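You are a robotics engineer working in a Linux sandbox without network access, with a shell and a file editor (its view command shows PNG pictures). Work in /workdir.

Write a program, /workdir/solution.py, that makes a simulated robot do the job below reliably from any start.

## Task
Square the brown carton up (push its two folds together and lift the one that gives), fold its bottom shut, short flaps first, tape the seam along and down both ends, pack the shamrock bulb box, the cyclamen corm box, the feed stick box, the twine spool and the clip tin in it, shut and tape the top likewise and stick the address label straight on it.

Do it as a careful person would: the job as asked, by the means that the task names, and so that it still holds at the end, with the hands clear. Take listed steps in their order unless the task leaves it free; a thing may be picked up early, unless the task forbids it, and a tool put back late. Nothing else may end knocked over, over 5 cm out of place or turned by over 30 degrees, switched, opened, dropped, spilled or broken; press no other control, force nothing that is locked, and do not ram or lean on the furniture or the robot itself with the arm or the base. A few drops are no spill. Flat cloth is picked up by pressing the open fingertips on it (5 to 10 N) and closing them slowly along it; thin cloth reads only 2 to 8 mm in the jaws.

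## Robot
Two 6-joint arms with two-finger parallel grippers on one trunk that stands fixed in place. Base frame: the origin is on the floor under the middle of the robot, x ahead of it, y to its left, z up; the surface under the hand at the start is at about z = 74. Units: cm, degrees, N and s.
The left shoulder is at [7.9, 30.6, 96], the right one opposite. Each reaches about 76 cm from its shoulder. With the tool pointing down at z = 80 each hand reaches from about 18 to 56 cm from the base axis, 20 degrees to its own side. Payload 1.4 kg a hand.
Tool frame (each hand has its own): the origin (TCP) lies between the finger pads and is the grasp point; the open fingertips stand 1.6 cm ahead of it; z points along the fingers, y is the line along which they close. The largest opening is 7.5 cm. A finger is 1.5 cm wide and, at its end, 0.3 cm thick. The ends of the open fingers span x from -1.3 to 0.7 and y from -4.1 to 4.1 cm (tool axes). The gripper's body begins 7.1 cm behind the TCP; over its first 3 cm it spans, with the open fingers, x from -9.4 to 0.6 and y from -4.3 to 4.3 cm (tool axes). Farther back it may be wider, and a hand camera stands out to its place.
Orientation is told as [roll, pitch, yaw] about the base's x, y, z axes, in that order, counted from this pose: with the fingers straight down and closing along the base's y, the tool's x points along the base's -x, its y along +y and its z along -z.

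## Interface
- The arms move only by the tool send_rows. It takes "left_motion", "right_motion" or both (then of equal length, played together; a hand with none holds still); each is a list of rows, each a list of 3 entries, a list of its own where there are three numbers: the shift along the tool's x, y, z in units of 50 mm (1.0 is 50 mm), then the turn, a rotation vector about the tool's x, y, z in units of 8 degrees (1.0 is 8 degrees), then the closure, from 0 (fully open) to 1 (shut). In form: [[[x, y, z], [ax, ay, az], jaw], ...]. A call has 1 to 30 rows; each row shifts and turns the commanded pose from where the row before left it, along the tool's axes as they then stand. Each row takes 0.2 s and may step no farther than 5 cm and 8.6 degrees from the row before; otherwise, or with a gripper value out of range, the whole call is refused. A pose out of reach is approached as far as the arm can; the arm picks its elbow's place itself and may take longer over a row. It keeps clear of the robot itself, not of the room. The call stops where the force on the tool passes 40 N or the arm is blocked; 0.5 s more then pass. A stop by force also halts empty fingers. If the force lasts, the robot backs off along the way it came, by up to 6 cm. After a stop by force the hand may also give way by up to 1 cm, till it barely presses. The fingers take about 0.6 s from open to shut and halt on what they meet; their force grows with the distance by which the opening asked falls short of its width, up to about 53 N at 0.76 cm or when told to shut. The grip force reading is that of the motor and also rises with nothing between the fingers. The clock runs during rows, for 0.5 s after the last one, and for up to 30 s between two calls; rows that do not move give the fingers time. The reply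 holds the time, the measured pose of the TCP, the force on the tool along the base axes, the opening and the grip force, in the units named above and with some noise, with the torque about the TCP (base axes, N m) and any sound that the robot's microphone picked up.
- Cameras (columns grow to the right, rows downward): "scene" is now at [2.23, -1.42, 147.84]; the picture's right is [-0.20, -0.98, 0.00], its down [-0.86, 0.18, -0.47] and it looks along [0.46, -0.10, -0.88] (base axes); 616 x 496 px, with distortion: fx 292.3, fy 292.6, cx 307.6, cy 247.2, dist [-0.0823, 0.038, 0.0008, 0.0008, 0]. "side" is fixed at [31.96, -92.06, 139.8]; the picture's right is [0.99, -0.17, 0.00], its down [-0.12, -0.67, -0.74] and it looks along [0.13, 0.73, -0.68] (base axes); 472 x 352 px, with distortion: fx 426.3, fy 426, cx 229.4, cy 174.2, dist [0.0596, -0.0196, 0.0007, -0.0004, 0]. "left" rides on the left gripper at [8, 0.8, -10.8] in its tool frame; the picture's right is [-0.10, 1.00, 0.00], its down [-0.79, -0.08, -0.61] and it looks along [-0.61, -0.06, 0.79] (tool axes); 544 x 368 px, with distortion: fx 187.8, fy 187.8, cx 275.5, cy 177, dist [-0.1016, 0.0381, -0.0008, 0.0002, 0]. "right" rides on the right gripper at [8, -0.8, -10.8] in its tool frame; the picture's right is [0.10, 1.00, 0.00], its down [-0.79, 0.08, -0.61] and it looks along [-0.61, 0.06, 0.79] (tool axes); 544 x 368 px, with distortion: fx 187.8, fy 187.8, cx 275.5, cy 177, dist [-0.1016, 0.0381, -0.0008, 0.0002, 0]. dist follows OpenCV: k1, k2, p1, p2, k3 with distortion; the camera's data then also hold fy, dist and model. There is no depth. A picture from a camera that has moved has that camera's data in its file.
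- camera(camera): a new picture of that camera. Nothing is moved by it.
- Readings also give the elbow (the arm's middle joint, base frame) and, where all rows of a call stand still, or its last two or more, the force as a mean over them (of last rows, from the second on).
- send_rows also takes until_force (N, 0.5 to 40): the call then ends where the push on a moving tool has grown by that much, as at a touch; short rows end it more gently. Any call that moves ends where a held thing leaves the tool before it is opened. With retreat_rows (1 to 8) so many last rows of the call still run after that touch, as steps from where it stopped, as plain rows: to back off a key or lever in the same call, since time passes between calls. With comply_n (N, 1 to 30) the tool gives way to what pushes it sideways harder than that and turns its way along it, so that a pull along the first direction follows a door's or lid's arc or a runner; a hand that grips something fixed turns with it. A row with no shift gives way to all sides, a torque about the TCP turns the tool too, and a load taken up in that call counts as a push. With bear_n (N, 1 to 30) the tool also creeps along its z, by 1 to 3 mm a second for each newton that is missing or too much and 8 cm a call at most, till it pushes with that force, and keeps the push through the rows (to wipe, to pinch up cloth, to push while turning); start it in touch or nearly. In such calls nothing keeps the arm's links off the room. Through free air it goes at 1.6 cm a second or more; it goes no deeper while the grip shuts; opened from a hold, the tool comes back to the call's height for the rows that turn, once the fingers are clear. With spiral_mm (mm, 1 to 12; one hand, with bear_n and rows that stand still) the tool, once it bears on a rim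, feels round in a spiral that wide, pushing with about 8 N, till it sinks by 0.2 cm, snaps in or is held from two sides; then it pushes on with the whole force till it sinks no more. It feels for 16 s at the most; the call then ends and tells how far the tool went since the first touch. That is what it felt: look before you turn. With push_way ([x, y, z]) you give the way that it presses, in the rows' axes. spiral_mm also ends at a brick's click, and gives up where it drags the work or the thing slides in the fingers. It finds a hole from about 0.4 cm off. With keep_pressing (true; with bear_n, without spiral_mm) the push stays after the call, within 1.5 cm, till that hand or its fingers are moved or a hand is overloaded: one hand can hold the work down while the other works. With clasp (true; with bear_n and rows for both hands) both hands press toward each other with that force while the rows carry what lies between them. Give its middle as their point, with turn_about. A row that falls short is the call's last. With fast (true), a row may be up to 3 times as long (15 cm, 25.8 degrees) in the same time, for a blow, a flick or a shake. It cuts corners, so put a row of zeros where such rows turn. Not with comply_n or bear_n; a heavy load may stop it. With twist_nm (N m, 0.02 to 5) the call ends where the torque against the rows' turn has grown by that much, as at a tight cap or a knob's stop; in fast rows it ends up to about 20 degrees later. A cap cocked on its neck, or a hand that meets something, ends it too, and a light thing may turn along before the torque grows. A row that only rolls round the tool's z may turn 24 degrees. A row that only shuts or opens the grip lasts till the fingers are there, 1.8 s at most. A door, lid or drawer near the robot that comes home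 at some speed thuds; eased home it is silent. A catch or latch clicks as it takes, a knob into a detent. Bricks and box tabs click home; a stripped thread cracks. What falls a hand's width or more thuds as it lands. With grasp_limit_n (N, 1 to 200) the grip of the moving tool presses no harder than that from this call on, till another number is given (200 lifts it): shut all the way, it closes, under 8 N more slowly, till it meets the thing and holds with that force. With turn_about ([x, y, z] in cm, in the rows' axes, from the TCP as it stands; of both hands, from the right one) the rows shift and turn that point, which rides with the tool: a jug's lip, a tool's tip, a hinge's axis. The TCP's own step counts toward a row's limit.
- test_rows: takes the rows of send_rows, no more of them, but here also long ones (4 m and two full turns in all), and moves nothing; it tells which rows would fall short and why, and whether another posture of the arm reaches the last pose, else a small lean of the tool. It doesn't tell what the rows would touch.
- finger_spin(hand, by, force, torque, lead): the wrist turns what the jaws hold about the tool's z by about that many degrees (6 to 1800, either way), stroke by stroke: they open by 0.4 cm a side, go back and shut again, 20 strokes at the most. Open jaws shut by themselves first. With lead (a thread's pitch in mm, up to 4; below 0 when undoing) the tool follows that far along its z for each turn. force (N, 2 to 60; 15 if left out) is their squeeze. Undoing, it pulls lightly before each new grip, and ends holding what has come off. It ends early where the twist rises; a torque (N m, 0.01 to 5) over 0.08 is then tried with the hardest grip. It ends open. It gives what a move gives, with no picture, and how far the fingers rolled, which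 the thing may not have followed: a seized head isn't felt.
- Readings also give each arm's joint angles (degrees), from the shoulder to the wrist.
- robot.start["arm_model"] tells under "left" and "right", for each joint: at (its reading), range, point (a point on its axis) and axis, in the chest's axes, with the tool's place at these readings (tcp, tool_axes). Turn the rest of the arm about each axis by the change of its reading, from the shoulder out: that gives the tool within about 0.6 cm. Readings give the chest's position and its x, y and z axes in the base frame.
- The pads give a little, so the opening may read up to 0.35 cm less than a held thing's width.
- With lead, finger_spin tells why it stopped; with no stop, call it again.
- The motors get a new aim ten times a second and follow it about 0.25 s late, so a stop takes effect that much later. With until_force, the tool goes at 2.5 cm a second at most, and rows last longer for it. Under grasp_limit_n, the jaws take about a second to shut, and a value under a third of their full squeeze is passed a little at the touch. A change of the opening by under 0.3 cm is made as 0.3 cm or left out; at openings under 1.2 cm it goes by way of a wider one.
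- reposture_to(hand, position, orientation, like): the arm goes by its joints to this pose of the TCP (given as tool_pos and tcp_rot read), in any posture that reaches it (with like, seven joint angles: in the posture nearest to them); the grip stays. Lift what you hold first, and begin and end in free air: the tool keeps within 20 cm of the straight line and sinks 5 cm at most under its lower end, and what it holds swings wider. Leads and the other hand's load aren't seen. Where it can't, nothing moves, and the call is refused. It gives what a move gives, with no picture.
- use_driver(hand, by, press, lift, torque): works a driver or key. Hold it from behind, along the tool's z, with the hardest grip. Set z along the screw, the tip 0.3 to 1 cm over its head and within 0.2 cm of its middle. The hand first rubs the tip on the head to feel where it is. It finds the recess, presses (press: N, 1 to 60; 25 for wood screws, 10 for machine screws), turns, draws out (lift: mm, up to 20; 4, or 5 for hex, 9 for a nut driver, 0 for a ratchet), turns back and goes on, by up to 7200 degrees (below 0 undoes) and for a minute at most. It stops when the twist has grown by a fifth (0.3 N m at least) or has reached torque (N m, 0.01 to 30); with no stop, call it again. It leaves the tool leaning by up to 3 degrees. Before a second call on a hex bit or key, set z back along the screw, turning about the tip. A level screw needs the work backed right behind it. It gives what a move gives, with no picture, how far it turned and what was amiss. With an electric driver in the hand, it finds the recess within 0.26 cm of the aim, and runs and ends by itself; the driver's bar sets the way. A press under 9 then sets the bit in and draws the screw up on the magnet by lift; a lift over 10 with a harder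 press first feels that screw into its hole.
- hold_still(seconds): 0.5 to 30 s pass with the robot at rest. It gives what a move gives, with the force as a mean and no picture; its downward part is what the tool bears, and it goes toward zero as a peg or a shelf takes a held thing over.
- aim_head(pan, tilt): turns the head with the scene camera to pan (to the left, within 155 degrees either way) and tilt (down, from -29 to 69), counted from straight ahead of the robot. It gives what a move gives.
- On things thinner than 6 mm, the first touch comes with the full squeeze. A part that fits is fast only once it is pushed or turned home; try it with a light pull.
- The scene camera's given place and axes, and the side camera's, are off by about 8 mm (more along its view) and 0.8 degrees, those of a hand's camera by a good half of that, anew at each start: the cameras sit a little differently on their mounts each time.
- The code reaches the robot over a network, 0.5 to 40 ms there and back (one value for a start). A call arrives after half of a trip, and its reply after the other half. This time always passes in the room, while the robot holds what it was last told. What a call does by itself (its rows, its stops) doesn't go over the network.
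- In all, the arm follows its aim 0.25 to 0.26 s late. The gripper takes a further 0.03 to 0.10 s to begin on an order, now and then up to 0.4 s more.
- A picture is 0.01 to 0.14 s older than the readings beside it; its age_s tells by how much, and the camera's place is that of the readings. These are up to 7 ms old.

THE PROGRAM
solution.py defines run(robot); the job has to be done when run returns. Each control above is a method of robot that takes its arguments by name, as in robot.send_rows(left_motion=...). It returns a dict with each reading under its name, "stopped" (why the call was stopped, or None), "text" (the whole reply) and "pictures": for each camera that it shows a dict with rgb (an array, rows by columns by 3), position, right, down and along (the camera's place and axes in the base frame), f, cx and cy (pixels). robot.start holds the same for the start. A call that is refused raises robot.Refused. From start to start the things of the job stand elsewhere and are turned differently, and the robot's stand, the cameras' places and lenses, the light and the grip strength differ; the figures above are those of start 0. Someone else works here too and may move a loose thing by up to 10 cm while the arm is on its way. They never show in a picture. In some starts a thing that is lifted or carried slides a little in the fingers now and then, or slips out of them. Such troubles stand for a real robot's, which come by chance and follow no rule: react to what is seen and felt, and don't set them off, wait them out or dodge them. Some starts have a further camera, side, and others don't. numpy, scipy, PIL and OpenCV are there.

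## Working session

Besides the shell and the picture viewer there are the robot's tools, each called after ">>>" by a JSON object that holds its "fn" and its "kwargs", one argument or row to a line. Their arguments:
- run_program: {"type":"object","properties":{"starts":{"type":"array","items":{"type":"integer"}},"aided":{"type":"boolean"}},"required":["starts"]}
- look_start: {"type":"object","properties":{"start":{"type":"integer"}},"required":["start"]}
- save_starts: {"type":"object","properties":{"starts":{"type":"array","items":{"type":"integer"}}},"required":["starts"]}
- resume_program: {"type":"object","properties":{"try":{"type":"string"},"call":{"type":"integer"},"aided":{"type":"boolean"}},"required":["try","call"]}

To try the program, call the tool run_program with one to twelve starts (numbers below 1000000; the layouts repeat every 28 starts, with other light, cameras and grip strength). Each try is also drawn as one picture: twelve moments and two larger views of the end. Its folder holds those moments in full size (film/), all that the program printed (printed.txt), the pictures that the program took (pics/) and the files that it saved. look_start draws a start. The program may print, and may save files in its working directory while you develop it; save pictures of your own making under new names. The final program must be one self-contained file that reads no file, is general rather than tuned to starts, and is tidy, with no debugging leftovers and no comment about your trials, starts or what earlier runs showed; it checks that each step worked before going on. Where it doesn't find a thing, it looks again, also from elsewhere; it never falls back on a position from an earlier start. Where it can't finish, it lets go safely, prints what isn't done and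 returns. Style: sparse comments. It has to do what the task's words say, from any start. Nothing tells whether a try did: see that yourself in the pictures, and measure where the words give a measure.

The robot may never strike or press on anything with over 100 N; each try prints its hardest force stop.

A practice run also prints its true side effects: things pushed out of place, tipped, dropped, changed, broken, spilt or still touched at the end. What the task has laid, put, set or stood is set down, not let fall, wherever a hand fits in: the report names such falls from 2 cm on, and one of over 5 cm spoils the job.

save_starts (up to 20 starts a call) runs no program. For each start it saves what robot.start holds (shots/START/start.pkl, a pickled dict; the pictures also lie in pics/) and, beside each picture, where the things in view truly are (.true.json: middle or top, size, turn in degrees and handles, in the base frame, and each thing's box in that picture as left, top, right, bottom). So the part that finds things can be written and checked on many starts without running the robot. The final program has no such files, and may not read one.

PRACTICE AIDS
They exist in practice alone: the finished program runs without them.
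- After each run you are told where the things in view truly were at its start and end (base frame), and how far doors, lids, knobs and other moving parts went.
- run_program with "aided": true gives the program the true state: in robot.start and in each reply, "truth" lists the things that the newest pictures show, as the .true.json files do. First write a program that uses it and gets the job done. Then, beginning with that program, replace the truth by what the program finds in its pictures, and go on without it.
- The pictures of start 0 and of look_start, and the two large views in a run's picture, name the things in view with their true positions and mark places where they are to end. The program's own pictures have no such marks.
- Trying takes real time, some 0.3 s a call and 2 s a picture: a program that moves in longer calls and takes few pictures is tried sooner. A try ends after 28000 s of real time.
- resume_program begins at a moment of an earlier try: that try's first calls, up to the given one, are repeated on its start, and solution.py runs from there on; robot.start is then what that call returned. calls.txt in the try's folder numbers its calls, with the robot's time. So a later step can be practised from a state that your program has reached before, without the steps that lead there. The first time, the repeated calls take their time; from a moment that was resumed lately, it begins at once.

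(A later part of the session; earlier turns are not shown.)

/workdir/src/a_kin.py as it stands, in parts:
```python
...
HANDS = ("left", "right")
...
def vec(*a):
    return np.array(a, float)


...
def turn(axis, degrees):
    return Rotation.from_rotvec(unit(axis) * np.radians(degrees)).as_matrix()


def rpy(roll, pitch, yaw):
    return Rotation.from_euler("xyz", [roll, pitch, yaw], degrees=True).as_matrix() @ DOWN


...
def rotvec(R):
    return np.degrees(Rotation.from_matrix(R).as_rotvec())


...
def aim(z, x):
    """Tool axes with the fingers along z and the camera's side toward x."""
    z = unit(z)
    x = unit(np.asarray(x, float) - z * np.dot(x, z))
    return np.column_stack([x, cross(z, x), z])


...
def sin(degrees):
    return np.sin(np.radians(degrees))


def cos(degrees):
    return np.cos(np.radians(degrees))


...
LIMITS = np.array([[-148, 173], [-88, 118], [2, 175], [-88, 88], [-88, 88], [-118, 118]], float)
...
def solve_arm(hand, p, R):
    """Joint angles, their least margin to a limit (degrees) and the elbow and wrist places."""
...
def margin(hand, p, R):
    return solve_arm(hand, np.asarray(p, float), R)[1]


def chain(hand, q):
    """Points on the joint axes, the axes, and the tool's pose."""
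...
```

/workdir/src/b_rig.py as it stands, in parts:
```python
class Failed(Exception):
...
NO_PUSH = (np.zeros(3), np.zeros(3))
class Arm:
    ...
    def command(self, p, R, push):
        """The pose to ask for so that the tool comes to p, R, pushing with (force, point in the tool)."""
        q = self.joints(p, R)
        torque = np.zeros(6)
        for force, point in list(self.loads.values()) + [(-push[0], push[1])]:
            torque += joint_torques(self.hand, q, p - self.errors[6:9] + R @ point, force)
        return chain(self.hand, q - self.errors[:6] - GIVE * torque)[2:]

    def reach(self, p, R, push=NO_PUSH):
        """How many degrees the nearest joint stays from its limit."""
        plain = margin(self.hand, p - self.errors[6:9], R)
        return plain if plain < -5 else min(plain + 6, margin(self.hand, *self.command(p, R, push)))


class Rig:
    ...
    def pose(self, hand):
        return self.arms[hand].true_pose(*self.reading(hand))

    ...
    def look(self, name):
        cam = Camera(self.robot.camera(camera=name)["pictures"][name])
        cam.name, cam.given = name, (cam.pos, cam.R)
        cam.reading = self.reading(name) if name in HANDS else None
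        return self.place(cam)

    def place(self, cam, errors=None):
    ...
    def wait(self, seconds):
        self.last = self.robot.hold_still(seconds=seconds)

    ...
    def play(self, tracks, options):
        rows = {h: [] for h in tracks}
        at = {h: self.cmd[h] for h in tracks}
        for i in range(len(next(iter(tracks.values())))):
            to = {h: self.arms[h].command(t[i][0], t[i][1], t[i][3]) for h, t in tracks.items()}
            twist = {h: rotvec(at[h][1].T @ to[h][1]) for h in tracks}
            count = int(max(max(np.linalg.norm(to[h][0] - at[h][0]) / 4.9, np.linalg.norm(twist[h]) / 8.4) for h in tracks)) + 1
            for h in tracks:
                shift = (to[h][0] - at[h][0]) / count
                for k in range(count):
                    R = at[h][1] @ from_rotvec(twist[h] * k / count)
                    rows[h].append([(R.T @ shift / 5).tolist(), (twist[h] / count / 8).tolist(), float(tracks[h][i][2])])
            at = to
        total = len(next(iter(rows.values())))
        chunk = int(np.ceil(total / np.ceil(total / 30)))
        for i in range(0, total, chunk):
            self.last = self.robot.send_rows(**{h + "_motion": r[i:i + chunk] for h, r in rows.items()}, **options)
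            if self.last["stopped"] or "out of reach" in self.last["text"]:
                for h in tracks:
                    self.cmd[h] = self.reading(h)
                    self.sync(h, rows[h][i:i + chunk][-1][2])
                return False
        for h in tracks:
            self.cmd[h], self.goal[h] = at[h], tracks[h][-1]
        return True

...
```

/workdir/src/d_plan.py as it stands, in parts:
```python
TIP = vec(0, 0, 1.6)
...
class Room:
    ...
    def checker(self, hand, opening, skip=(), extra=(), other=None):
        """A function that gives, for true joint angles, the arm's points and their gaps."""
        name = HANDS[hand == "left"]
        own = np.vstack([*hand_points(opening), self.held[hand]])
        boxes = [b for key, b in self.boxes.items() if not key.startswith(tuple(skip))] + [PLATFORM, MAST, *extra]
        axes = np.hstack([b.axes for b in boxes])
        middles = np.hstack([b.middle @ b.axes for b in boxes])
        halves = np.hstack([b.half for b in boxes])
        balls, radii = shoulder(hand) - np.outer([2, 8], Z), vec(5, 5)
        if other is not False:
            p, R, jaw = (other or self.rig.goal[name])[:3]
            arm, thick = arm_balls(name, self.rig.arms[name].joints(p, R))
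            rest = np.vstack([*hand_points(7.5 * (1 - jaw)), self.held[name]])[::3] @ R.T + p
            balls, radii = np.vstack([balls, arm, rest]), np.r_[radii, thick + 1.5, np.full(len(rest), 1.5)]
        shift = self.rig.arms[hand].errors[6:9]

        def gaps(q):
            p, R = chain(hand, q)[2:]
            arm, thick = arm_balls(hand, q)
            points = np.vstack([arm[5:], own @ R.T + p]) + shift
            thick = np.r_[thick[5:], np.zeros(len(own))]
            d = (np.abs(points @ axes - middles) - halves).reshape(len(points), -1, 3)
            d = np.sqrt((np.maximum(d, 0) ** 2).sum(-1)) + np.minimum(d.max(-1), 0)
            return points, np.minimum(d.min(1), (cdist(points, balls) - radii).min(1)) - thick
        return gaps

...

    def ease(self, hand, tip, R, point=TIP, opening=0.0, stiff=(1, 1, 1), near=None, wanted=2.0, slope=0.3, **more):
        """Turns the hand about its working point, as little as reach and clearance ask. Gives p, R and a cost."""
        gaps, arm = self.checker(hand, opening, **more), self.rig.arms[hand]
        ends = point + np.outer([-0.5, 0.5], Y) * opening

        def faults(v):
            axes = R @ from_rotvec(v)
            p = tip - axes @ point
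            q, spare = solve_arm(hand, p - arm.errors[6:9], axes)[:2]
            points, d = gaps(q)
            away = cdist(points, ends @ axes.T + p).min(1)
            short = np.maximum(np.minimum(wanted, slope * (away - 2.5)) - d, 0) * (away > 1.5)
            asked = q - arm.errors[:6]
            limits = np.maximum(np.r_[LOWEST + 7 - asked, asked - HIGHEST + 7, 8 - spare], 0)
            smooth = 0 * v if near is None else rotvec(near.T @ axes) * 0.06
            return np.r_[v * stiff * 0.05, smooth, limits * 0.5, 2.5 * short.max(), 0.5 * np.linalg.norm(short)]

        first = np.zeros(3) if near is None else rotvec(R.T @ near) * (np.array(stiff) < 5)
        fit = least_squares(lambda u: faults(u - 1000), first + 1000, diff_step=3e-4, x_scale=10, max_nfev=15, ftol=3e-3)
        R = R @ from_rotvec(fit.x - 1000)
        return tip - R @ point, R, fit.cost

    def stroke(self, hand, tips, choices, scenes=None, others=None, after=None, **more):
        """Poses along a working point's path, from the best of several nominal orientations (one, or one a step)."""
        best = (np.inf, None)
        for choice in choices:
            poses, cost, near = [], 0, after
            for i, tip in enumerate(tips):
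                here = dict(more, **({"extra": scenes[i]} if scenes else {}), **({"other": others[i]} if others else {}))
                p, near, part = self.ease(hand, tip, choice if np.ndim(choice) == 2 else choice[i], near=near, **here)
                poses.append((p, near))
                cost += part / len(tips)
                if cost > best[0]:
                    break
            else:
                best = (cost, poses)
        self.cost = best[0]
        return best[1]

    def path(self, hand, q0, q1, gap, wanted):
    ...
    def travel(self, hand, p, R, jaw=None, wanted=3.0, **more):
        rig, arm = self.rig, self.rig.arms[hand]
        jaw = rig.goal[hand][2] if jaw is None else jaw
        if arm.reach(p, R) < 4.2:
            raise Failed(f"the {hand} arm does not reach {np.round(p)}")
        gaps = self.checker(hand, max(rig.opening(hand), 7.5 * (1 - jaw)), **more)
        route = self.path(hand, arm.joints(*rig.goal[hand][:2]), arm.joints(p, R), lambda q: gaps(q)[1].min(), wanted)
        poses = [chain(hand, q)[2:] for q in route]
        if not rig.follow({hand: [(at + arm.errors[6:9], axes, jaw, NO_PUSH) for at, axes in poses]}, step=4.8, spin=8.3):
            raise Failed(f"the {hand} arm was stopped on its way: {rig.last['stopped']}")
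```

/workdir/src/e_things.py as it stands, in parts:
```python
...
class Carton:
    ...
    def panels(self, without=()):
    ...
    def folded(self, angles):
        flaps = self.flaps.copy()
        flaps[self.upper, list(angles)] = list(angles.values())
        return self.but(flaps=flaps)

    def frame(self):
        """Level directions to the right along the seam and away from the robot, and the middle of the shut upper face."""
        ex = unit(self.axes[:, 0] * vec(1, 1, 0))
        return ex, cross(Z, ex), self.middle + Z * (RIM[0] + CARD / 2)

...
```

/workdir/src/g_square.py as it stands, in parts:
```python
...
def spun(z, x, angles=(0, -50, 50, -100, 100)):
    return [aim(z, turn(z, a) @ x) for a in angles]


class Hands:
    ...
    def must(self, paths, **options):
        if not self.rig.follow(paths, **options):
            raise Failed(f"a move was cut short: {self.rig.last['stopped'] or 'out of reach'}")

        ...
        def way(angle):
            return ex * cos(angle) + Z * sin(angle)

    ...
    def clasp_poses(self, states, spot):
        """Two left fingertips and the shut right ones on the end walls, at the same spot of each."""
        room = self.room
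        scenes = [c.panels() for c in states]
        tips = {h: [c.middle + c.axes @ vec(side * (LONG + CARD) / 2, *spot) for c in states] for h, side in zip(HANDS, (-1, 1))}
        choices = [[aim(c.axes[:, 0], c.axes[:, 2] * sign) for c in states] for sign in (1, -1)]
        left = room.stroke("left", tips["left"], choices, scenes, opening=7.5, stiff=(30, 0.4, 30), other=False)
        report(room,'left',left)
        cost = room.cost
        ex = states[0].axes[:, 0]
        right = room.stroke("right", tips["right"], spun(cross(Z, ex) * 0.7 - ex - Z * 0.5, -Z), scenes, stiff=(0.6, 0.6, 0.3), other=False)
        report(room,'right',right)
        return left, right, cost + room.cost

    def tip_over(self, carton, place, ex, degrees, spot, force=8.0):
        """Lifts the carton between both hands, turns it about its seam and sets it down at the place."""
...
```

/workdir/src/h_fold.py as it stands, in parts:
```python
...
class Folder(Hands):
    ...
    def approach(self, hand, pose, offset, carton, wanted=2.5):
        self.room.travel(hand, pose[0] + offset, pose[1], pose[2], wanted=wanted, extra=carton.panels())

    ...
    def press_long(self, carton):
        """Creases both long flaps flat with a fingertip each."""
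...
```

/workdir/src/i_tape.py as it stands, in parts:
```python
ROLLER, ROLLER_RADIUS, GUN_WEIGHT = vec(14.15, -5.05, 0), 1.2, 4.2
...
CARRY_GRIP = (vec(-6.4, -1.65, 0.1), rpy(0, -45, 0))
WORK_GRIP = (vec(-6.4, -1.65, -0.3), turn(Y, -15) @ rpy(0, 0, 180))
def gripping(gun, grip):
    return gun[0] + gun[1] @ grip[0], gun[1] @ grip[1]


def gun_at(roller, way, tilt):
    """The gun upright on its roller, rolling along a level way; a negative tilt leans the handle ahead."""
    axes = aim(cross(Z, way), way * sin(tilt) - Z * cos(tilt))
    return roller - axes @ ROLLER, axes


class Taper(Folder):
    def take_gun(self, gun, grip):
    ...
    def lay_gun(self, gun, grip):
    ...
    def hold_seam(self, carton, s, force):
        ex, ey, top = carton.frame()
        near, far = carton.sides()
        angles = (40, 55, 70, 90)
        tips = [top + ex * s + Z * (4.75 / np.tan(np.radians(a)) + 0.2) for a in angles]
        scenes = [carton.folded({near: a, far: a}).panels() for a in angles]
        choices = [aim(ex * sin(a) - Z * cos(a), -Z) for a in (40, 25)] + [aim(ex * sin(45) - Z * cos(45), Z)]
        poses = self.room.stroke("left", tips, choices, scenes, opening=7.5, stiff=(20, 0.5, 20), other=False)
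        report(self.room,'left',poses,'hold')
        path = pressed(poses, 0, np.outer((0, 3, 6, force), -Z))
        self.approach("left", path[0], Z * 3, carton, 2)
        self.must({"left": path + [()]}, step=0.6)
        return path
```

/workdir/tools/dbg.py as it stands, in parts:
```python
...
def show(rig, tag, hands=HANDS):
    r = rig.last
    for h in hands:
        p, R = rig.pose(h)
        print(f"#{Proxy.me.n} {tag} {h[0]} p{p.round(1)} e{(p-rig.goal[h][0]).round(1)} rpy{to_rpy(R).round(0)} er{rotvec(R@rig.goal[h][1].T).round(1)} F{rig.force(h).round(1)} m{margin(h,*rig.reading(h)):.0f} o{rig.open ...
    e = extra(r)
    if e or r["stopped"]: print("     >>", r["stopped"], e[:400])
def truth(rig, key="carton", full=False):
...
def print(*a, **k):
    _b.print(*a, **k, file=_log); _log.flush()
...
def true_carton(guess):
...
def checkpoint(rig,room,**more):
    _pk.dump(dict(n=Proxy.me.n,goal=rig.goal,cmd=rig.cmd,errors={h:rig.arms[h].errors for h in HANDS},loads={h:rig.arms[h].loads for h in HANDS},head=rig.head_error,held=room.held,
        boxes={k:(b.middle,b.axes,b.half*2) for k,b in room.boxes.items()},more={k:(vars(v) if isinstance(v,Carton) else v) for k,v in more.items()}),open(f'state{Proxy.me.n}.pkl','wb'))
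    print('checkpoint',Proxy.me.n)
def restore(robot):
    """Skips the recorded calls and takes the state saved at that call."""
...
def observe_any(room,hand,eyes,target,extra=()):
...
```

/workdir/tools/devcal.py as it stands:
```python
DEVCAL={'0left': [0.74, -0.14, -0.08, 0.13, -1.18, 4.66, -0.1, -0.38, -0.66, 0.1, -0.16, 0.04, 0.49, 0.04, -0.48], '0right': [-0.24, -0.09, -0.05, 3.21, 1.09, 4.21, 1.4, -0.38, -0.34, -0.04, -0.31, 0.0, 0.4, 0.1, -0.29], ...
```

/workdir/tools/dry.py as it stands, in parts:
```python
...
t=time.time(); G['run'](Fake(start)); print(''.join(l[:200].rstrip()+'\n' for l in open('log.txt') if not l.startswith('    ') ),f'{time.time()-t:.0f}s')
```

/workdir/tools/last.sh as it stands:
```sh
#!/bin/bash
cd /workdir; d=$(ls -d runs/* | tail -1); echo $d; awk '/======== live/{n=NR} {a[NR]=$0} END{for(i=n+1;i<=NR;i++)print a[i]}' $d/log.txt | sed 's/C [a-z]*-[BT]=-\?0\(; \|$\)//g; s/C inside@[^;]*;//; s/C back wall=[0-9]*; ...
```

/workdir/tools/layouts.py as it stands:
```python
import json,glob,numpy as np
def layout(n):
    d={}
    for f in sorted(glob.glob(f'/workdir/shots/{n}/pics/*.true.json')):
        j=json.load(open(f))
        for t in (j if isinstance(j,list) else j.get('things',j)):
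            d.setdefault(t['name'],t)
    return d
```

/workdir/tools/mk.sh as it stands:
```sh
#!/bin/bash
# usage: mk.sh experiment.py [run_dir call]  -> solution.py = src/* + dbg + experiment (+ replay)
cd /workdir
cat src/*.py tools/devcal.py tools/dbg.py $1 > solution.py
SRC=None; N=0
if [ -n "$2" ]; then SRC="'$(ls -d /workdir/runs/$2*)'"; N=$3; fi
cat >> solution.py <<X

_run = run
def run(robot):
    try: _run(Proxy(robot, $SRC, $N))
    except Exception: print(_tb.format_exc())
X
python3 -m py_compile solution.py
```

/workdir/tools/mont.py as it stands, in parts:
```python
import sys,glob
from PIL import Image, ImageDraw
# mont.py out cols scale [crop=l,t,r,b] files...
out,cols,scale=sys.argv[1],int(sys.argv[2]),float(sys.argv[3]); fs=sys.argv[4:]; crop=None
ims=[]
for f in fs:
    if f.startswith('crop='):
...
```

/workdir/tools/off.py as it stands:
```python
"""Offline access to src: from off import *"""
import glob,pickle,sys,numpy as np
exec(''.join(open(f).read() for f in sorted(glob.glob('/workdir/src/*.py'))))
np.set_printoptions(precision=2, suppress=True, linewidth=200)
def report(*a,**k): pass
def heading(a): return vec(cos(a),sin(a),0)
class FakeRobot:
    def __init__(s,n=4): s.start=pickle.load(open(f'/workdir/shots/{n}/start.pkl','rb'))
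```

```bash
cd /workdir
python3 - <<'E'
import re
s=open('/workdir/src/a_kin.py').read()
s+='''

def reachable(hand, p, R, point=np.zeros(3)):
    """The pose itself or, beyond the joints' range, the nearest one that keeps the tool's point in place."""
    q, spare = solve_arm(hand, p, R)[:2]
    if spare >= 5:
        return p, R
    low, high = LIMITS[:, 0] + vec(15, 5.5, 27.5, 5.5, 5.5, 5.5), LIMITS[:, 1] - 5.5

    def miss(q):
        at, axes = chain(hand, q)[2:]
        return np.r_[8 * (at + axes @ point - p - R @ point), rotvec(R.T @ axes)]
    return chain(hand, least_squares(miss, np.clip(q, low + 0.1, high - 0.1), bounds=(low, high), xtol=1e-4).x)[2:]
'''
open('/workdir/src/a_kin.py','w').write(s)
s=open('/workdir/src/b_rig.py').read()
s=s.replace("to = {h: self.arms[h].command(t[i][0], t[i][1], t[i][3]) for h, t in tracks.items()}","to = {h: reachable(h, *self.arms[h].command(t[i][0], t[i][1], t[i][3]), t[i][3][1]) for h, t in tracks.items()}")
open('/workdir/src/b_rig.py','w').write(s)
s=open('/workdir/src/d_plan.py').read()
s=s.replace('''        if arm.reach(p, R) < 4.2:
            raise Failed(f"the {hand} arm does not reach {np.round(p)}")
''','''        near, R = reachable(hand, p - arm.errors[6:9], R)
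        if np.linalg.norm(near + arm.errors[6:9] - p) > 2:
            raise Failed(f"the {hand} arm does not reach {np.round(p)}")
        p = near + arm.errors[6:9]
''')
open('/workdir/src/d_plan.py','w').write(s)
E
cat > exp/e23.py <<'E'
def heading(a): return vec(cos(a),sin(a),0)
def run(robot):
    rig,room,d=restore(robot); c=d['c']; H=Taper(rig,room)
    c=H.press_long(c); rig.look('scene'); c=true_carton(c)
    c=H.tip_over(c,(44,-20),heading(-56),0,(0,0))
    rig.look('scene'); H.carton=c=true_carton(c); checkpoint(rig,room,c=c)
    room.travel('left',vec(34,14,103),rpy(0,-50,-50),extra=c.panels())
    H.take_gun((vec(50.4,-49.1,76.9),turn(Z,10)),CARRY_GRIP)
    G=turn(Z,-112); gun=(vec(43,-48,76.9)-G@CARRY_GRIP[0]*vec(1,1,0),G)
    H.lay_gun(gun,CARRY_GRIP); H.take_gun(gun,WORK_GRIP)
    ex,ey,top=c.frame()
    room.travel('right',*gripping(gun_at(top+ex*17-Z*5.5,-ex,12),WORK_GRIP),extra=c.panels())
    rig.look('scene'); c=true_carton(c); truth(rig,'gun'); checkpoint(rig,room,c=c)
E
tools/mk.sh exp/e23.py 040 63 && python3 tools/dry.py 4 | cut -c1-170
```

```text
======== live from 63
flap2 right cost 0.1 margins [15, 28, 24, 22, 18, 16] z [ 0.18  0.56 -0.81] [-0.    0.58 -0.82] x [-0.98  0.04 -0.19] [-1.   -0.08 -0.05]
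flap0 left cost 0.0 margins [65, 64, 63, 63, 62, 62] z [ 0.38 -0.68 -0.62] [ 0.37 -0.67 -0.64] x [ 0.47  0.72 -0.5 ] [ 0.46  0.73 -0.5 ]
 left cost 0.0 margins [24, 26, 21, 17, 15, 15, 15, 15, 15] z [ 0.19 -0.97 -0.13] [ 0.55 -0.82 -0.14] x [-0.02  0.12 -0.99] [-0.08  0.12 -0.99]
 right cost 0.0 margins [21, 21, 21, 21, 21, 21, 21, 21, 21] z [ 0.38  0.84 -0.38] [ 0.38  0.84 -0.38] x [-0.87  0.46  0.16] [-0.87  0.46  0.16]
checkpoint 83
checkpoint 100
 5s
```

```bash
cd /workdir && ls runs | tail -2 && tail -22 solution.py
```

```text
044_start4
045_start4
            m=min(room.rig.arms[hand].reach(p,R),20)
            if m>6: m=min(m,room.gap(hand,p,R,0,extra=extra)*4)
            if best is None or m>best[0]+.5: best=(m,p,R,eye)
    print('observe',best[0],best[3]); room.travel(hand,*best[1:3],jaw=1,extra=extra)
def heading(a): return vec(cos(a),sin(a),0)
def run(robot):
    rig,room,d=restore(robot); c=d['c']; H=Taper(rig,room)
    c=H.press_long(c); rig.look('scene'); c=true_carton(c)
    c=H.tip_over(c,(44,-20),heading(-56),0,(0,0))
    rig.look('scene'); H.carton=c=true_carton(c); checkpoint(rig,room,c=c)
    room.travel('left',vec(34,14,103),rpy(0,-50,-50),extra=c.panels())
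    H.take_gun((vec(50.4,-49.1,76.9),turn(Z,10)),CARRY_GRIP)
    G=turn(Z,-112); gun=(vec(43,-48,76.9)-G@CARRY_GRIP[0]*vec(1,1,0),G)
    H.lay_gun(gun,CARRY_GRIP); H.take_gun(gun,WORK_GRIP)
    ex,ey,top=c.frame()
    room.travel('right',*gripping(gun_at(top+ex*17-Z*5.5,-ex,12),WORK_GRIP),extra=c.panels())
    rig.look('scene'); c=true_carton(c); truth(rig,'gun'); checkpoint(rig,room,c=c)

_run = run
def run(robot):
    try: _run(Proxy(robot, '/workdir/runs/040_start4', 63))
    except Exception: print(_tb.format_exc())
```

>>> {"fn": "resume_program", "kwargs": {
  "try": "040_start4",
  "call": 63,
  "aided": true
}}

```text
start 4: the program ran to its end; ended at 245 s after 38 calls; force stops 0; side effects: sp gun is still touched; picture: runs/046_start4/film.png
truly, at the start (base frame, cm): brown carton middle [49.5, -6.5, 74.2], turned -90.0 degrees; shamrock bulb box middle [50.2, 33.1, 76.0], turned 86.0 degrees; brown carton inside top [45.0, -6.5, 82.8], turned -90.0 degrees; cyclamen corm box middle [58.4, 27.0, 76.0], turned 121.0 degrees; feed stick box middle [41.2, 25.3, 75.2], turned 130.0 degrees; twine spool middle [69.4, 27.5, 75.9], turned 145.0 degrees; clip tin middle [39.6, 13.8, 75.5], turned -174.0 degrees; address label middle [59.0, 14.0, 81.5], turned -90.0 degrees; brown carton front bottom flap middle [40.1, -6.5, 74.2], turned to 0.0 degrees (shut 90.0, open 0.0); brown carton left bottom flap middle [40.5, -3.0, 74.9], turned to 0.0 degrees (shut 90.0, open 0.0); brown carton back bottom flap middle [40.1, -23.5, 75.2], turned to 0.0 degrees (shut 90.0, open 0.0); brown carton left wall middle [49.5, -3.0, 74.9], turned to 2.0 degrees (shut 90.0, open 0.0); brown carton right bottom flap middle [40.5, -27.0, 74.5],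 turned to -0.0 degrees (shut 90.0, open 0.0); brown carton back wall middle [49.5, -23.5, 75.2], turned to 178.0 degrees (shut 90.0, open 0.0); spider plantlet middle [49.9, 73.3, 79.8], turned 90.0 degrees; brown carton right wall middle [49.5, -27.0, 74.5], turned to 2.0 degrees (shut 90.0, open 0.0)
truly, at the end (base frame, cm): brown carton middle [36.7, -24.6, 87.6], turned -56.0 degrees; shamrock bulb box middle [50.2, 33.1, 76.0], turned 86.0 degrees; brown carton inside top [43.9, -19.7, 92.1], turned -56.0 degrees; feed stick box middle [41.2, 25.3, 75.2], turned 130.0 degrees; twine spool middle [69.4, 27.5, 75.9], turned 145.0 degrees; clip tin middle [39.6, 13.8, 75.5], turned -174.0 degrees; address label middle [59.0, 14.0, 81.5], turned -90.0 degrees; red tape gun middle [57.6, -40.3, 99.8], turned 126.0 degrees; brown carton right bottom flap middle [48.3, -26.3, 92.6], turned to 86.7 degrees (shut 90.0, open 0.0); brown carton right wall middle [50.7, -29.9, 87.6], turned to 89.9 degrees (shut 90.0, open 0.0); brown carton back bottom flap middle [48.7, -16.5, 95.9], turned to 42.5 degrees (shut 90.0, open 0.0); brown carton front bottom flap middle [39.1, -22.9, 95.9], turned to 42.5 degrees (shut 90.0, open 0.0); brown carton left wall middle [37.1, -9.6, 87.6], turned to 89.9 degrees (shut 90.0, open 0.0); brown carton left bottom flap middle [39.5, -13.2, 92.6], turned to 86.7 degrees (shut 90.0, open 0.0); brown carton right top flap middle [50.7, -29.9, 78.7], turned to -0.0 degrees (shut 90.0, open 0.0); brown carton back wall middle [51.1, -14.9, 87.6], turned to 90.1 degrees (shut 90.0, open 0.0)
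truly, parts that move: brown carton front bottom flap turns from 90 (shut) to 0 (open) degrees: 0 at the start, 0 to 87.6 on the way, 42.5 at the end; brown carton left bottom flap turns from 90 (shut) to 0 (open) degrees: 0 at the start, 0 to 89.6 on the way, 86.7 at the end; brown carton back bottom flap turns from 90 (shut) to 0 (open) degrees: 0 at the start, 0 to 87.7 on the way, 42.5 at the end; brown carton left wall turns from 90 (shut) to 0 (open) degrees: 2 at the start, 2 to 89.9 on the way, 89.9 at the end; brown carton right bottom flap turns from 90 (shut) to 0 (open) degrees: -0 at the start, -0 to 89.6 on the way, 86.7 at the end; brown carton back wall turns from 90 (shut) to 0 (open) degrees: 178 at the start, 90.1 to 178 on the way, 90.1 at the end; brown carton right wall turns from 90 (shut) to 0 (open) degrees: 2 at the start, 2 to 89.9 on the way, 89.9 at the end; brown carton left top flap turns from 90 (shut) to 0 (open) degrees: 0 at the start, 0 to 0 on the way, 0 at the end
```

```bash
cd /workdir && python3 - <<'E'
s=open('/workdir/src/d_plan.py').read()
s=s.replace('''        if other is not False:
            p, R, jaw = (other or self.rig.goal[name])[:3]
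''','''        for p, R, jaw, *_ in [self.rig.goal[name]] if other is None else other:
''')
s=s.replace('{"other": others[i]}','{"other": [others[i]]}')
open('/workdir/src/d_plan.py','w').write(s)
import glob
for f in glob.glob('/workdir/src/*.py'):
    s=open(f).read(); open(f,'w').write(s.replace('other=False','other=()'))
s=open('/workdir/src/i_tape.py').read()
s+='''
    def gun_path(self, carton, steps):
        """steps: the roller's place along the seam and above it, the gun's tilt, and the push along the seam and up."""
        ex, _, top = carton.frame()
        point = (ROLLER - WORK_GRIP[0]) @ WORK_GRIP[1]
        return [(*gripping(gun_at(top + ex * s + Z * z, -ex, tilt), WORK_GRIP), 1, (ex * along + Z * up, point)) for s, z, tilt, along, up in steps]

    def hold_aside(self, carton, gun_path):
        """Pins the carton by its far flap, clear of the gun's way."""
        ex, ey, top = carton.frame()
        tip = top - ex * 8.5 + ey * 6.5
        choices = [R for a in (-30, -50) for R in spun(turn(Z, a) @ ex * sin(52) - Z * cos(52), -Z, (-55, 0, 55))]
        poses = self.room.stroke("left", [tip], choices, [carton.panels()], stiff=(0.6, 0.6, 0.3), wanted=3, other=gun_path)
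        report(self.room,'left',poses,'aside')
        p, R = poses[0]
        self.approach("left", (p, R, 1), Z * 4, carton, 2)
        self.must({"left": [(p,), (p, R, 1, (-Z * 6, TIP)), (p, R, 1, (-Z * 13, TIP))]}, step=0.8)
'''
open('/workdir/src/i_tape.py','w').write(s)
E
cat > exp/e24.py <<'E'
def run(robot):
    rig,room,d=restore(robot); c=d['c']; H=Taper(rig,room); H.carton=c
    ex,ey,top=c.frame(); PT=(ROLLER-WORK_GRIP[0])@WORK_GRIP[1]
    def go(steps,Lf=None,step=.6):
        H.must({'right':H.gun_path(c,steps),**({} if Lf is None else {'left':[(None,None,None,(-Z*13+ex*Lf,TIP))]})},step=step,spin=3)
    def pics(tag):
        rig.wait(.5); show(rig,tag); rig.look('scene'); true_carton(c)
        p,R=rig.pose('right'); r=p+R@PT-top; print('     roller',round(r@ex,1),round(r@ey,1),round(r[2],1))
    hold=H.hold_seam(c,-8,12)
    go([(13.6,-5.5,12,0,0)],0); go([(13.5,-5.5,12,-6,0),(13.5,-1.5,12,-6,2)],5); pics('up')
    go([(13.5,0,12,-3,2),(13.2,2.0,10,0,1),(11.8,2.0,8,0,0),(11.5,1.3,6,0,0)],1); pics('on')
    go([(11.5,1.3,6,0,-6),(0,1.3,0,-2,-6)],2); pics('mid')
    shut=c.folded({0:90,2:90,1:90,3:90})
    H.must({'left':[(None,None,None,NO_PUSH),(hold[-1][0]+Z*4-ex*2,)]},step=1)
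    end=[(-6,1.3,-15,0,-6),(-10.5,1.3,-35,0,-6),(-12.2,1.3,-45,0,-4),(-13.5,1.6,-50,0,0),(-14.8,.5,-54,0,0),(-14.8,-1.8,-55,0,0),(-13.5,-1.8,-55,0,0),(-13.5,-1.8,-55,6,0),(-13.5,-6,-55,6,-1)]
    H.hold_aside(shut,H.gun_path(c,[end[0],end[1],end[4],end[8]])); pics('aside'); checkpoint(rig,room,c=shut)
    go(end[:3]); pics('edge'); go(end[3:7]); go(end[7:8],-4); pics('wall'); go(end[8:],-4); pics('down'); checkpoint(rig,room,c=shut)
    go([(-13.5,-6,-42,5,0),(-14,-6,-28,4,0)],-3); pics('cut')
    go([(-14.2,-6,-28,0,0),(-18,-5,-28,0,0),(-19,4,-28,0,0)],0); pics('away')
    H.must({'left':[(None,None,None,NO_PUSH),(rig.goal['left'][0]+Z*4,)]},step=1)
    room.travel('right',*gripping(gun_at(top+ex*17+Z*4-ey*8,-ex,0),WORK_GRIP),extra=shut.panels())
    observe_any(room,'left',[top-ex*a+Z*b+ey*t for a in (26,30) for b in (6,10) for t in (0,-4)],top-ex*12-Z*2,shut.panels())
    rig.look('left'); pics('end'); checkpoint(rig,room,c=shut)
E
tools/mk.sh exp/e24.py 046 100 && python3 tools/dry.py 4 | cut -c1-170; cat runs/046*/log.txt | grep checkp
```

```text
Traceback (most recent call last):
  File "/workdir/solution.py", line 1022, in run
  File "/workdir/solution.py", line 997, in run
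  File "/workdir/solution.py", line 976, in restore
FileNotFoundError: [Errno 2] No such file or directory: '/workdir/runs/046_start4/state100.pkl'

 0s
checkpoint 83
checkpoint 101
```

```bash
cd /workdir && tools/mk.sh exp/e24.py 046 101 && python3 tools/dry.py 4 | cut -c1-170
```

```text
======== live from 101
hold left cost 0.0 margins [40, 46, 50, 53] z [ 0.36 -0.53 -0.77] [ 0.36 -0.53 -0.77] x [-0.43  0.64 -0.64] [-0.43  0.64 -0.64]
aside left cost 0.0 margins [33] z [-0.04 -0.76 -0.65] [-0.04 -0.76 -0.65] x [-0.85  0.37 -0.38] [-0.85  0.37 -0.38]
checkpoint 118
checkpoint 129
observe 19.75013982728898 [29.41  1.83 98.88]
checkpoint 142
 5s
```

>>> {"fn": "resume_program", "kwargs": {
  "try": "046_start4",
  "call": 101,
  "aided": true
}}

```text
start 4: the program ran to its end; ended at 335 s after 41 calls; force stops 0; side effects: sp gun is still touched; picture: runs/047_start4/film.png
truly, at the start (base frame, cm): brown carton middle [49.5, -6.5, 74.2], turned -90.0 degrees; shamrock bulb box middle [50.2, 33.1, 76.0], turned 86.0 degrees; brown carton inside top [45.0, -6.5, 82.8], turned -90.0 degrees; cyclamen corm box middle [58.4, 27.0, 76.0], turned 121.0 degrees; feed stick box middle [41.2, 25.3, 75.2], turned 130.0 degrees; twine spool middle [69.4, 27.5, 75.9], turned 145.0 degrees; clip tin middle [39.6, 13.8, 75.5], turned -174.0 degrees; address label middle [59.0, 14.0, 81.5], turned -90.0 degrees; brown carton front bottom flap middle [40.1, -6.5, 74.2], turned to 0.0 degrees (shut 90.0, open 0.0); brown carton left bottom flap middle [40.5, -3.0, 74.9], turned to 0.0 degrees (shut 90.0, open 0.0); brown carton back bottom flap middle [40.1, -23.5, 75.2], turned to 0.0 degrees (shut 90.0, open 0.0); brown carton left wall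 middle [49.5, -3.0, 74.9], turned to 2.0 degrees (shut 90.0, open 0.0); brown carton right bottom flap middle [40.5, -27.0, 74.5], turned to -0.0 degrees (shut 90.0, open 0.0); brown carton back wall middle [49.5, -23.5, 75.2], turned to 178.0 degrees (shut 90.0, open 0.0); spider plantlet middle [49.9, 73.3, 79.8], turned 90.0 degrees; brown carton right wall middle [49.5, -27.0, 74.5], turned to 2.0 degrees (shut 90.0, open 0.0)
truly, at the end (base frame, cm): brown carton middle [37.0, -24.7, 87.6], turned -55.0 degrees; shamrock bulb box middle [50.2, 33.1, 76.0], turned 86.0 degrees; brown carton inside top [44.1, -19.8, 92.1], turned -55.0 degrees; cyclamen corm box middle [58.4, 27.0, 76.0], turned 121.0 degrees; feed stick box middle [41.2, 25.3, 75.2], turned 130.0 degrees; twine spool middle [69.4, 27.5, 75.9], turned 145.0 degrees; clip tin middle [39.6, 13.8, 75.5], turned -174.0 degrees; address label middle [59.0, 14.0, 81.5], turned -90.0 degrees; red tape gun middle [49.7, -42.2, 110.6], turned 116.0 degrees; brown carton left bottom flap middle [39.6, -13.3, 92.3], turned to 90.0 degrees (shut 90.0, open 0.0); brown carton left wall middle [37.2, -9.7, 87.6], turned to 89.9 degrees (shut 90.0, open 0.0); brown carton back bottom flap middle [47.7, -17.3, 92.7], turned to 90.3 degrees (shut 90.0, open 0.0); brown carton back wall middle [51.3, -14.8, 87.6], turned to 90.1 degrees (shut 90.0, open 0.0); brown carton front bottom flap middle [40.5, -22.2, 92.7], turned to 90.2 degrees (shut 90.0, open 0.0); brown carton left top flap middle [37.2, -9.7, 78.7], turned to 0.0 degrees (shut 90.0, open 0.0); brown carton right bottom flap middle [48.6, -26.2, 92.3], turned to 90.0 degrees (shut 90.0, open 0.0)
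truly, parts that move: brown carton front bottom flap turns from 90 (shut) to 0 (open) degrees: 0 at the start, 0 to 90.3 on the way, 90.2 at the end; brown carton left bottom flap turns from 90 (shut) to 0 (open) degrees: 0 at the start, 0 to 90 on the way, 90 at the end; brown carton back bottom flap turns from 90 (shut) to 0 (open) degrees: 0 at the start, 0 to 90.3 on the way, 90.3 at the end; brown carton left wall turns from 90 (shut) to 0 (open) degrees: 2 at the start, 2 to 89.9 on the way, 89.9 at the end; brown carton right bottom flap turns from 90 (shut) to 0 (open) degrees: -0 at the start, -0 to 90 on the way, 90 at the end; brown carton back wall turns from 90 (shut) to 0 (open) degrees: 178 at the start, 90.1 to 178 on the way, 90.1 at the end; brown carton right wall turns from 90 (shut) to 0 (open) degrees: 2 at the start, 2 to 89.9 on the way, 89.9 at the end; brown carton left top flap turns from 90 (shut) to 0 (open) degrees: 0 at the start, 0 to 0 on the way, 0 at the end
```

```bash
cd /workdir && tools/last.sh | cut -c1-170 | grep -v '^#.* l p' ; python3 tools/zoom.py scene 42,-16,92 22 9 5 230; cp v/a.png v/b.png; python3 tools/zoom.py left 37,-9.6,90 12 1 1 400
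```

```text
runs/047_start4
hold left cost 0.0 margins [40, 46, 50, 53] z [ 0.36 -0.53 -0.77] [ 0.36 -0.53 -0.77] x [-0.43  0.64 -0.64] [-0.43  0.64 -0.64]
#106 up r p[ 55.9 -36.9 111. ] e[-0.   0.2  0.2] rpy[ 41. -71.  -5.] er[0.7 0.1 0.4] F[ 2.8 -4.6 -5.4] m31 o2.17
     carton [ 43.9 -19.7  87.6] moved[-0.  0. -0.] turned[0. 0. 0.] shear 90 flaps [[90, 90, 90, 90], [1, 0, 1, 0]] (8 parts, res 0.1)
     roller 13.1 0.2 -1.2
#109 on r p[ 53.7 -33.8 114.5] e[ 0.  -0.1  0.3] rpy[ 24. -74.  11.] er[ 0.5 -0.3  0.1] F[ 2.1 -1.2 -1.9] m36 o2.17
     carton [ 43.9 -19.7  87.6] moved[-0.  0. -0.] turned[0. 0. 0.] shear 90 flaps [[90, 90, 90, 90], [1, 0, 1, 0]] (8 parts, res 0.1)
     roller 11.5 0.1 1.6
#112 mid r p[ 45.4 -21.6 114.7] e[-0.7  0.8 -0. ] rpy[ 11. -75.  24.] er[2.5 1.6 1.6] F[ 1.4 -1.1  3.4] m53 o2.17
     carton [ 43.9 -19.7  87.6] moved[-0.  0. -0.] turned[0. 0. 0.] shear 90 flaps [[90, 90, 90, 90], [1, 0, 1, 0]] (8 parts, res 0.1)
     roller -2.1 -0.2 1.5
aside left cost 0.0 margins [33] z [-0.04 -0.76 -0.65] [-0.04 -0.76 -0.65] x [-0.85  0.37 -0.38] [-0.85  0.37 -0.38]
#117 aside r p[ 45.4 -21.5 114.7] e[-0.7  0.9 -0. ] rpy[ 12. -75.  24.] er[2.6 1.7 1.7] F[ 0.2 -0.6  2.2] m53 o2.17
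     carton [ 43.9 -19.7  87.6] moved[-0.  0.  0.] turned[ 0. -0. -0.] shear 90 flaps [[90, 87, 90, 90], [1, 0, 0, 0]] (8 parts, res 0.1)
     roller -2.2 -0.2 1.5
checkpoint 118
#121 edge r p[ 30.6   0.2 111.2] e[ 0.  -0.4  0.1] rpy[-76. -43. 103.] er[-0.4 -0.3 -0.4] F[ 0.5 -1.6 -0.2] m40 o2.17
     carton [ 43.9 -19.7  87.6] moved[-0.  0.  0.] turned[ 0. -0. -0.] shear 90 flaps [[90, 87, 90, 90], [1, 0, 1, 0]] (8 parts, res 0.1)
     roller -11.7 -0.3 1.5
#125 wall r p[ 28.3   3.9 105.5] e[-0.1 -0.  -0.1] rpy[-79. -33. 105.] er[-0.7  0.  -0.5] F[-3.   5.8 -3.3] m31 o2.17
     carton [ 44.  -19.8  87.6] moved[ 0.1 -0.   0. ] turned[0. 0. 1.] shear 90 flaps [[90, 87, 90, 90], [1, 0, 0, 0]] (8 parts, res 0.1)
     roller -13.4 -0.3 -1.8
#128 down r p[ 28.3   3.9 101.8] e[-0.1 -0.   0.3] rpy[-80. -33. 106.] er[-0.1 -0.4 -0.3] F[-3.3  4.6 -2. ] m31 o2.17
     carton [ 44.  -19.8  87.6] moved[ 0.1 -0.   0. ] turned[0. 0. 1.] shear 90 flaps [[90, 87, 90, 90], [1, 0, 0, 0]] (8 parts, res 0.1)
     roller -13.4 -0.1 -5.6
checkpoint 129
#131 cut r p[ 32.9  -2.3 108. ] e[0.2 0.2 1.3] rpy[-69. -59.  98.] er[ 1.  -2.6 -0.3] F[-3.2  5.1 -1.3] m43 o2.17
     carton [ 44.1 -19.7  87.6] moved[0.2 0.  0. ] turned[0. 0. 1.] shear 90 flaps [[90, 87, 90, 90], [1, 0, 1, 0]] (8 parts, res 0.1)
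     roller -13.8 1.2 -4.6
#134 away r p[ 29.9   1.5 116.7] e[ 0.  -0.2  0. ] rpy[-65. -59.  95.] er[ 0.5 -0.2  0.4] F[-0.4 -1.  -4.9] m46 o2.17
     carton [ 44.1 -19.7  87.6] moved[0.2 0.  0. ] turned[0. 0. 1.] shear 90 flaps [[90, 87, 90, 90], [1, 0, 1, 0]] (8 parts, res 0.1)
     roller -18.9 0.1 4.0
observe 19.75013982728898 [29.41  1.83 98.88]
#141 end r p[ 48.9 -40.9 117.5] e[-0.   0.1  0. ] rpy[ -1. -75.  35.] er[-0.1 -0.3  0.1] F[-0.3  0.1 -3.8] m27 o2.17
     carton [ 44.1 -19.7  87.6] moved[ 0.2  0.  -0. ] turned[0. 0. 1.] shear 90 flaps [[90, 90, 90, 90], [1, 0, 1, 0]] (8 parts, res 0.1)
     roller 17.0 -7.9 4.0
checkpoint 142
```

View /workdir/v/b.png

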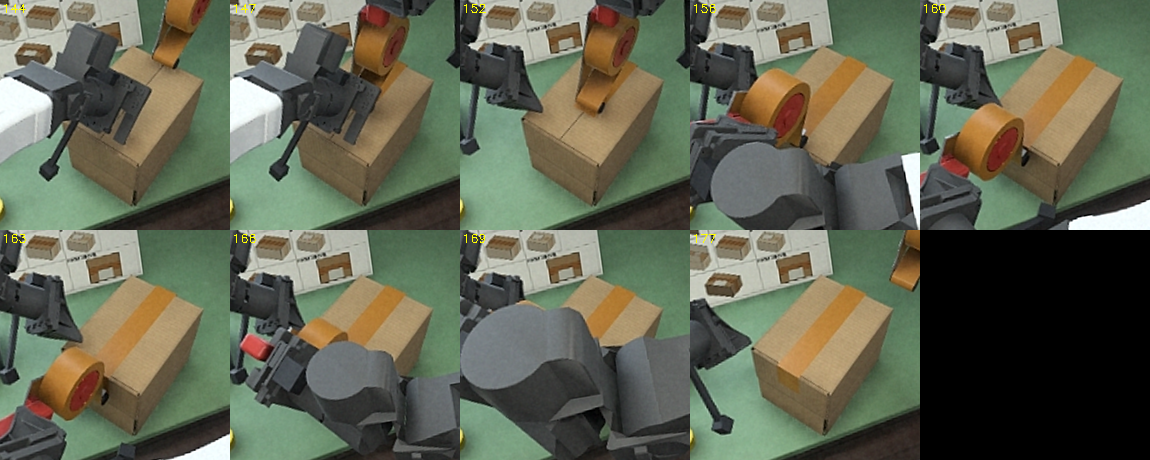

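View /workdir/v/a.png

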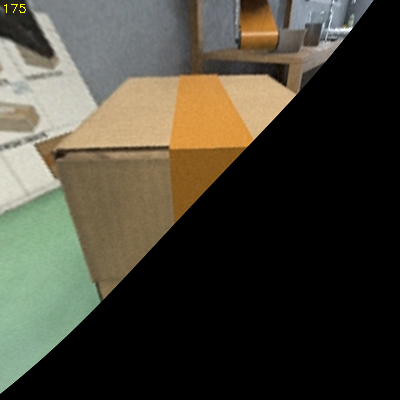

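```bash
cd /workdir && python3 tools/mont.py v/a.png 1 1.3 crop=0,0,544,368 $(ls runs/047*/pics/*_left.png | tail -1)
grep -v '^ *[0-9]* send_rows\|camera' runs/047*/calls.txt | tail -5; cat runs/047*/printed.txt | tail
```

```text
136 315.0 s send_rows
137 322.4 s send_rows
138 327.9 s send_rows
139 334.3 s send_rows
141 335.3 s hold_still
```

View /workdir/v/a.png

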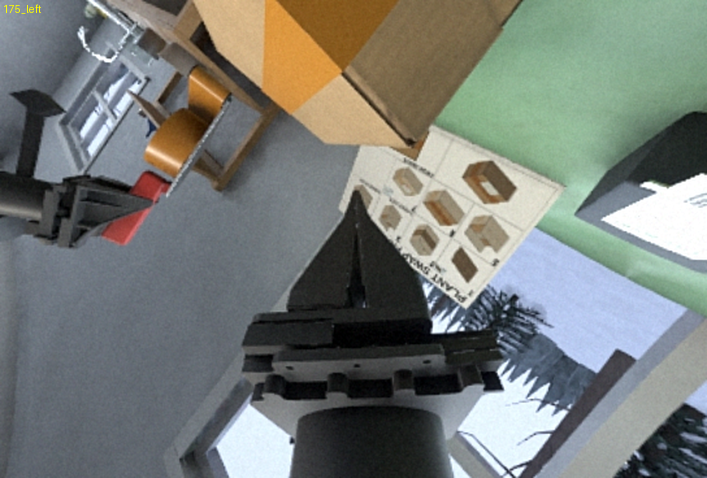

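```bash
cd /workdir && cat > exp/e25.py <<'E'
def heading(a): return vec(cos(a),sin(a),0)
def run(robot):
    rig,room,d=restore(robot); c=d['c']; H=Taper(rig,room); H.carton=c
    G=turn(Z,-112); gun=(vec(43,-48,76.9)-G@CARRY_GRIP[0]*vec(1,1,0),G)
    H.lay_gun(gun,WORK_GRIP); truth(rig,'gun'); rig.look('scene'); c=true_carton(c)
    c=H.tip_over(c,(44,-16),heading(-82),90,(0,1.0))
    rig.look('scene'); c=true_carton(c)
    c=H.tip_over(c,(41,-16),heading(-85),90,(0,1.8))
    rig.look('scene'); c=true_carton(c); checkpoint(rig,room,c=c)
E
tools/mk.sh exp/e25.py 047 142 && python3 tools/dry.py 4 | cut -c1-170
python3 - <<'E'
import sys; sys.path.insert(0,'/workdir/tools')
from off import *
from layouts import layout
# how can the left hand take each item with the pads square to it?
for n in range(28):
    out=[]
    for k,v in layout(n).items():
        if not k.endswith(('box','spool','tin')): continue
        p=vec(*v['centre'][:2],74+v['size'][2]-.6); res=[]
        for h in HANDS:
            ok=[]
            for yaw in ([v['yaw'],v['yaw']+180] if k.endswith('box') else range(0,360,20)):
                for lean in (0,15,30,40,50):
                    d=heading(yaw); R=aim(d*sin(lean)-Z*cos(lean),-d)
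                    if margin(h,p,R)>10: ok.append(lean)
            res.append(min(ok) if ok else None)
        if res[0] is None: out.append(f"{k[:4]} r{np.hypot(p[0]-6,p[1]-30):.0f} R{res[1]}")
    if out: print(n,out)
E
```

```text
======== live from 142
 left cost 7.7 margins [15, 18, 21, 21, 18, 15, 11, 9, 12] z [ 0.55 -0.82 -0.16] [ 0.99  0.11 -0.02] x [-0.09  0.13 -0.99] [-0.11  0.99 -0.  ]
 right cost 0.1 margins [15, 15, 15, 15, 15, 15, 15, 16, 15] z [ 0.17  0.78 -0.6 ] [ 0.12  0.89 -0.44] x [-0.96 -0.01 -0.28] [-0.92 -0.07 -0.38]
 left cost 10.3 margins [13, 13, 16, 18, 20, 13, 18, 12, 22] z [-0.02 -1.   -0.01] [ 0.1  -0.98 -0.18] x [-1.    0.02 -0.  ] [-0.02  0.18 -0.98]
 right cost 0.0 margins [21, 21, 21, 21, 21, 21, 21, 21, 21] z [ 0.42  0.82 -0.38] [ 0.42  0.82 -0.38] x [-0.85  0.51  0.16] [-0.85  0.51  0.16]
Traceback (most recent call last):
  File "/workdir/solution.py", line 1008, in run
  File "/workdir/solution.py", line 1003, in run
  File "/workdir/solution.py", line 665, in tip_over
  File "/workdir/solution.py", line 489, in travel
  File "/workdir/solution.py", line 470, in path
<run_path>.Failed: no free way for the left arm

 10s
13 ['cycl r65 RNone']
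20 ['clip r69 RNone']
25 ['cycl r68 RNone']
27 ['cycl r58 RNone']
```

```bash
cd /workdir && python3 - <<'E'
s=open('/workdir/src/d_plan.py').read()
s=s.replace("return np.r_[v * stiff * 0.05, smooth,","return np.r_[v * stiff * 0.05, np.maximum(np.abs(v) - play, 0) * 0.4, smooth,")
s=s.replace("wanted=2.0, slope=0.3, **more):","wanted=2.0, slope=0.3, play=90, **more):")
open('/workdir/src/d_plan.py','w').write(s)
s=open('/workdir/src/g_square.py').read()
s=s.replace("choices = [[aim(c.axes[:, 0], c.axes[:, 2] * sign) for c in states] for sign in (1, -1)]","choices = [[aim(c.axes[:, 0], c.axes[:, 2] * sign) @ turn(Y, dip) for c in states] for sign in (1, -1) for dip in (25, -15)]")
s=s.replace("stiff=(30, 0.4, 30), other=())","stiff=(30, 0.4, 30), play=28, other=())")
open('/workdir/src/g_square.py','w').write(s)
E
cat > exp/e25.py <<'E'
def heading(a): return vec(cos(a),sin(a),0)
def run(robot):
    rig,room,d=restore(robot); c=d['c']; H=Taper(rig,room); H.carton=c
    G=turn(Z,-112); gun=(vec(43,-48,76.9)-G@CARRY_GRIP[0]*vec(1,1,0),G)
    H.lay_gun(gun,WORK_GRIP); truth(rig,'gun'); rig.look('scene'); c=true_carton(c)
    up=np.sign((c.axes@turn(X,ROLL))[2,1])
    c=H.tip_over(c,(44,-18),heading(-78),ROLL,(up*2.7,0))
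    rig.look('scene'); c=true_carton(c)
    c=H.tip_over(c,(41,-18),heading(-80),ROLL,(up*2.7,2.3))
    rig.look('scene'); c=true_carton(c); checkpoint(rig,room,c=c)
E
for r in 90 -90; do cp exp/e25.py /tmp/e.py; echo "ROLL=$r" >> /tmp/e.py; tools/mk.sh /tmp/e.py 047 142 && python3 tools/dry.py 4 | cut -c1-170; done
```

```text
======== live from 142
 left cost 4.7 margins [15, 15, 17, 18, 15, 15, 9, 10, 10] z [ 0.55 -0.82 -0.13] [-0.18 -0.98 -0.05] x [-0.07  0.11 -0.99] [ 0.98 -0.18 -0.  ]
 right cost 0.1 margins [16, 15, 15, 15, 15, 15, 15, 16, 15] z [ 0.24  0.88 -0.41] [ 0.21  0.89 -0.4 ] x [-0.95  0.29  0.07] [-0.96  0.26  0.09]
 left cost 0.3 margins [14, 15, 16, 18, 23, 29, 36, 34, 34] z [-0.02 -1.   -0.01] [ 0.16 -0.93 -0.33] x [-1.    0.02 -0.  ] [-0.06  0.33 -0.94]
 right cost 0.0 margins [21, 21, 21, 21, 21, 21, 21, 21, 21] z [ 0.36  0.85 -0.38] [ 0.36  0.85 -0.38] x [-0.88  0.45  0.16] [-0.88  0.45  0.16]
checkpoint 175
 4s
======== live from 142
 left cost 0.5 margins [45, 47, 49, 50, 37, 27, 20, 14, 13] z [ 0.51 -0.75 -0.42] [-0.06 -1.   -0.01] x [-0.23  0.35 -0.91] [-1.    0.06 -0.  ]
 right cost 0.2 margins [15, 15, 15, 15, 15, 15, 15, 15, 15] z [ 0.18  0.79 -0.59] [ 0.19  0.89 -0.42] x [-0.86 -0.16 -0.49] [-0.84 -0.07 -0.54]
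 left cost 9.0 margins [10, 10, 6, 13, 20, 27, 28, 29, 24] z [-0.22 -0.97 -0.05] [ 0.17 -0.96 -0.2 ] x [ 0.97 -0.22 -0.  ] [-0.04  0.2  -0.98]
 right cost 0.0 margins [21, 21, 21, 21, 21, 21, 21, 21, 21] z [ 0.36  0.85 -0.38] [ 0.36  0.85 -0.38] x [-0.88  0.45  0.16] [-0.88  0.45  0.16]
checkpoint 175
 4s
```

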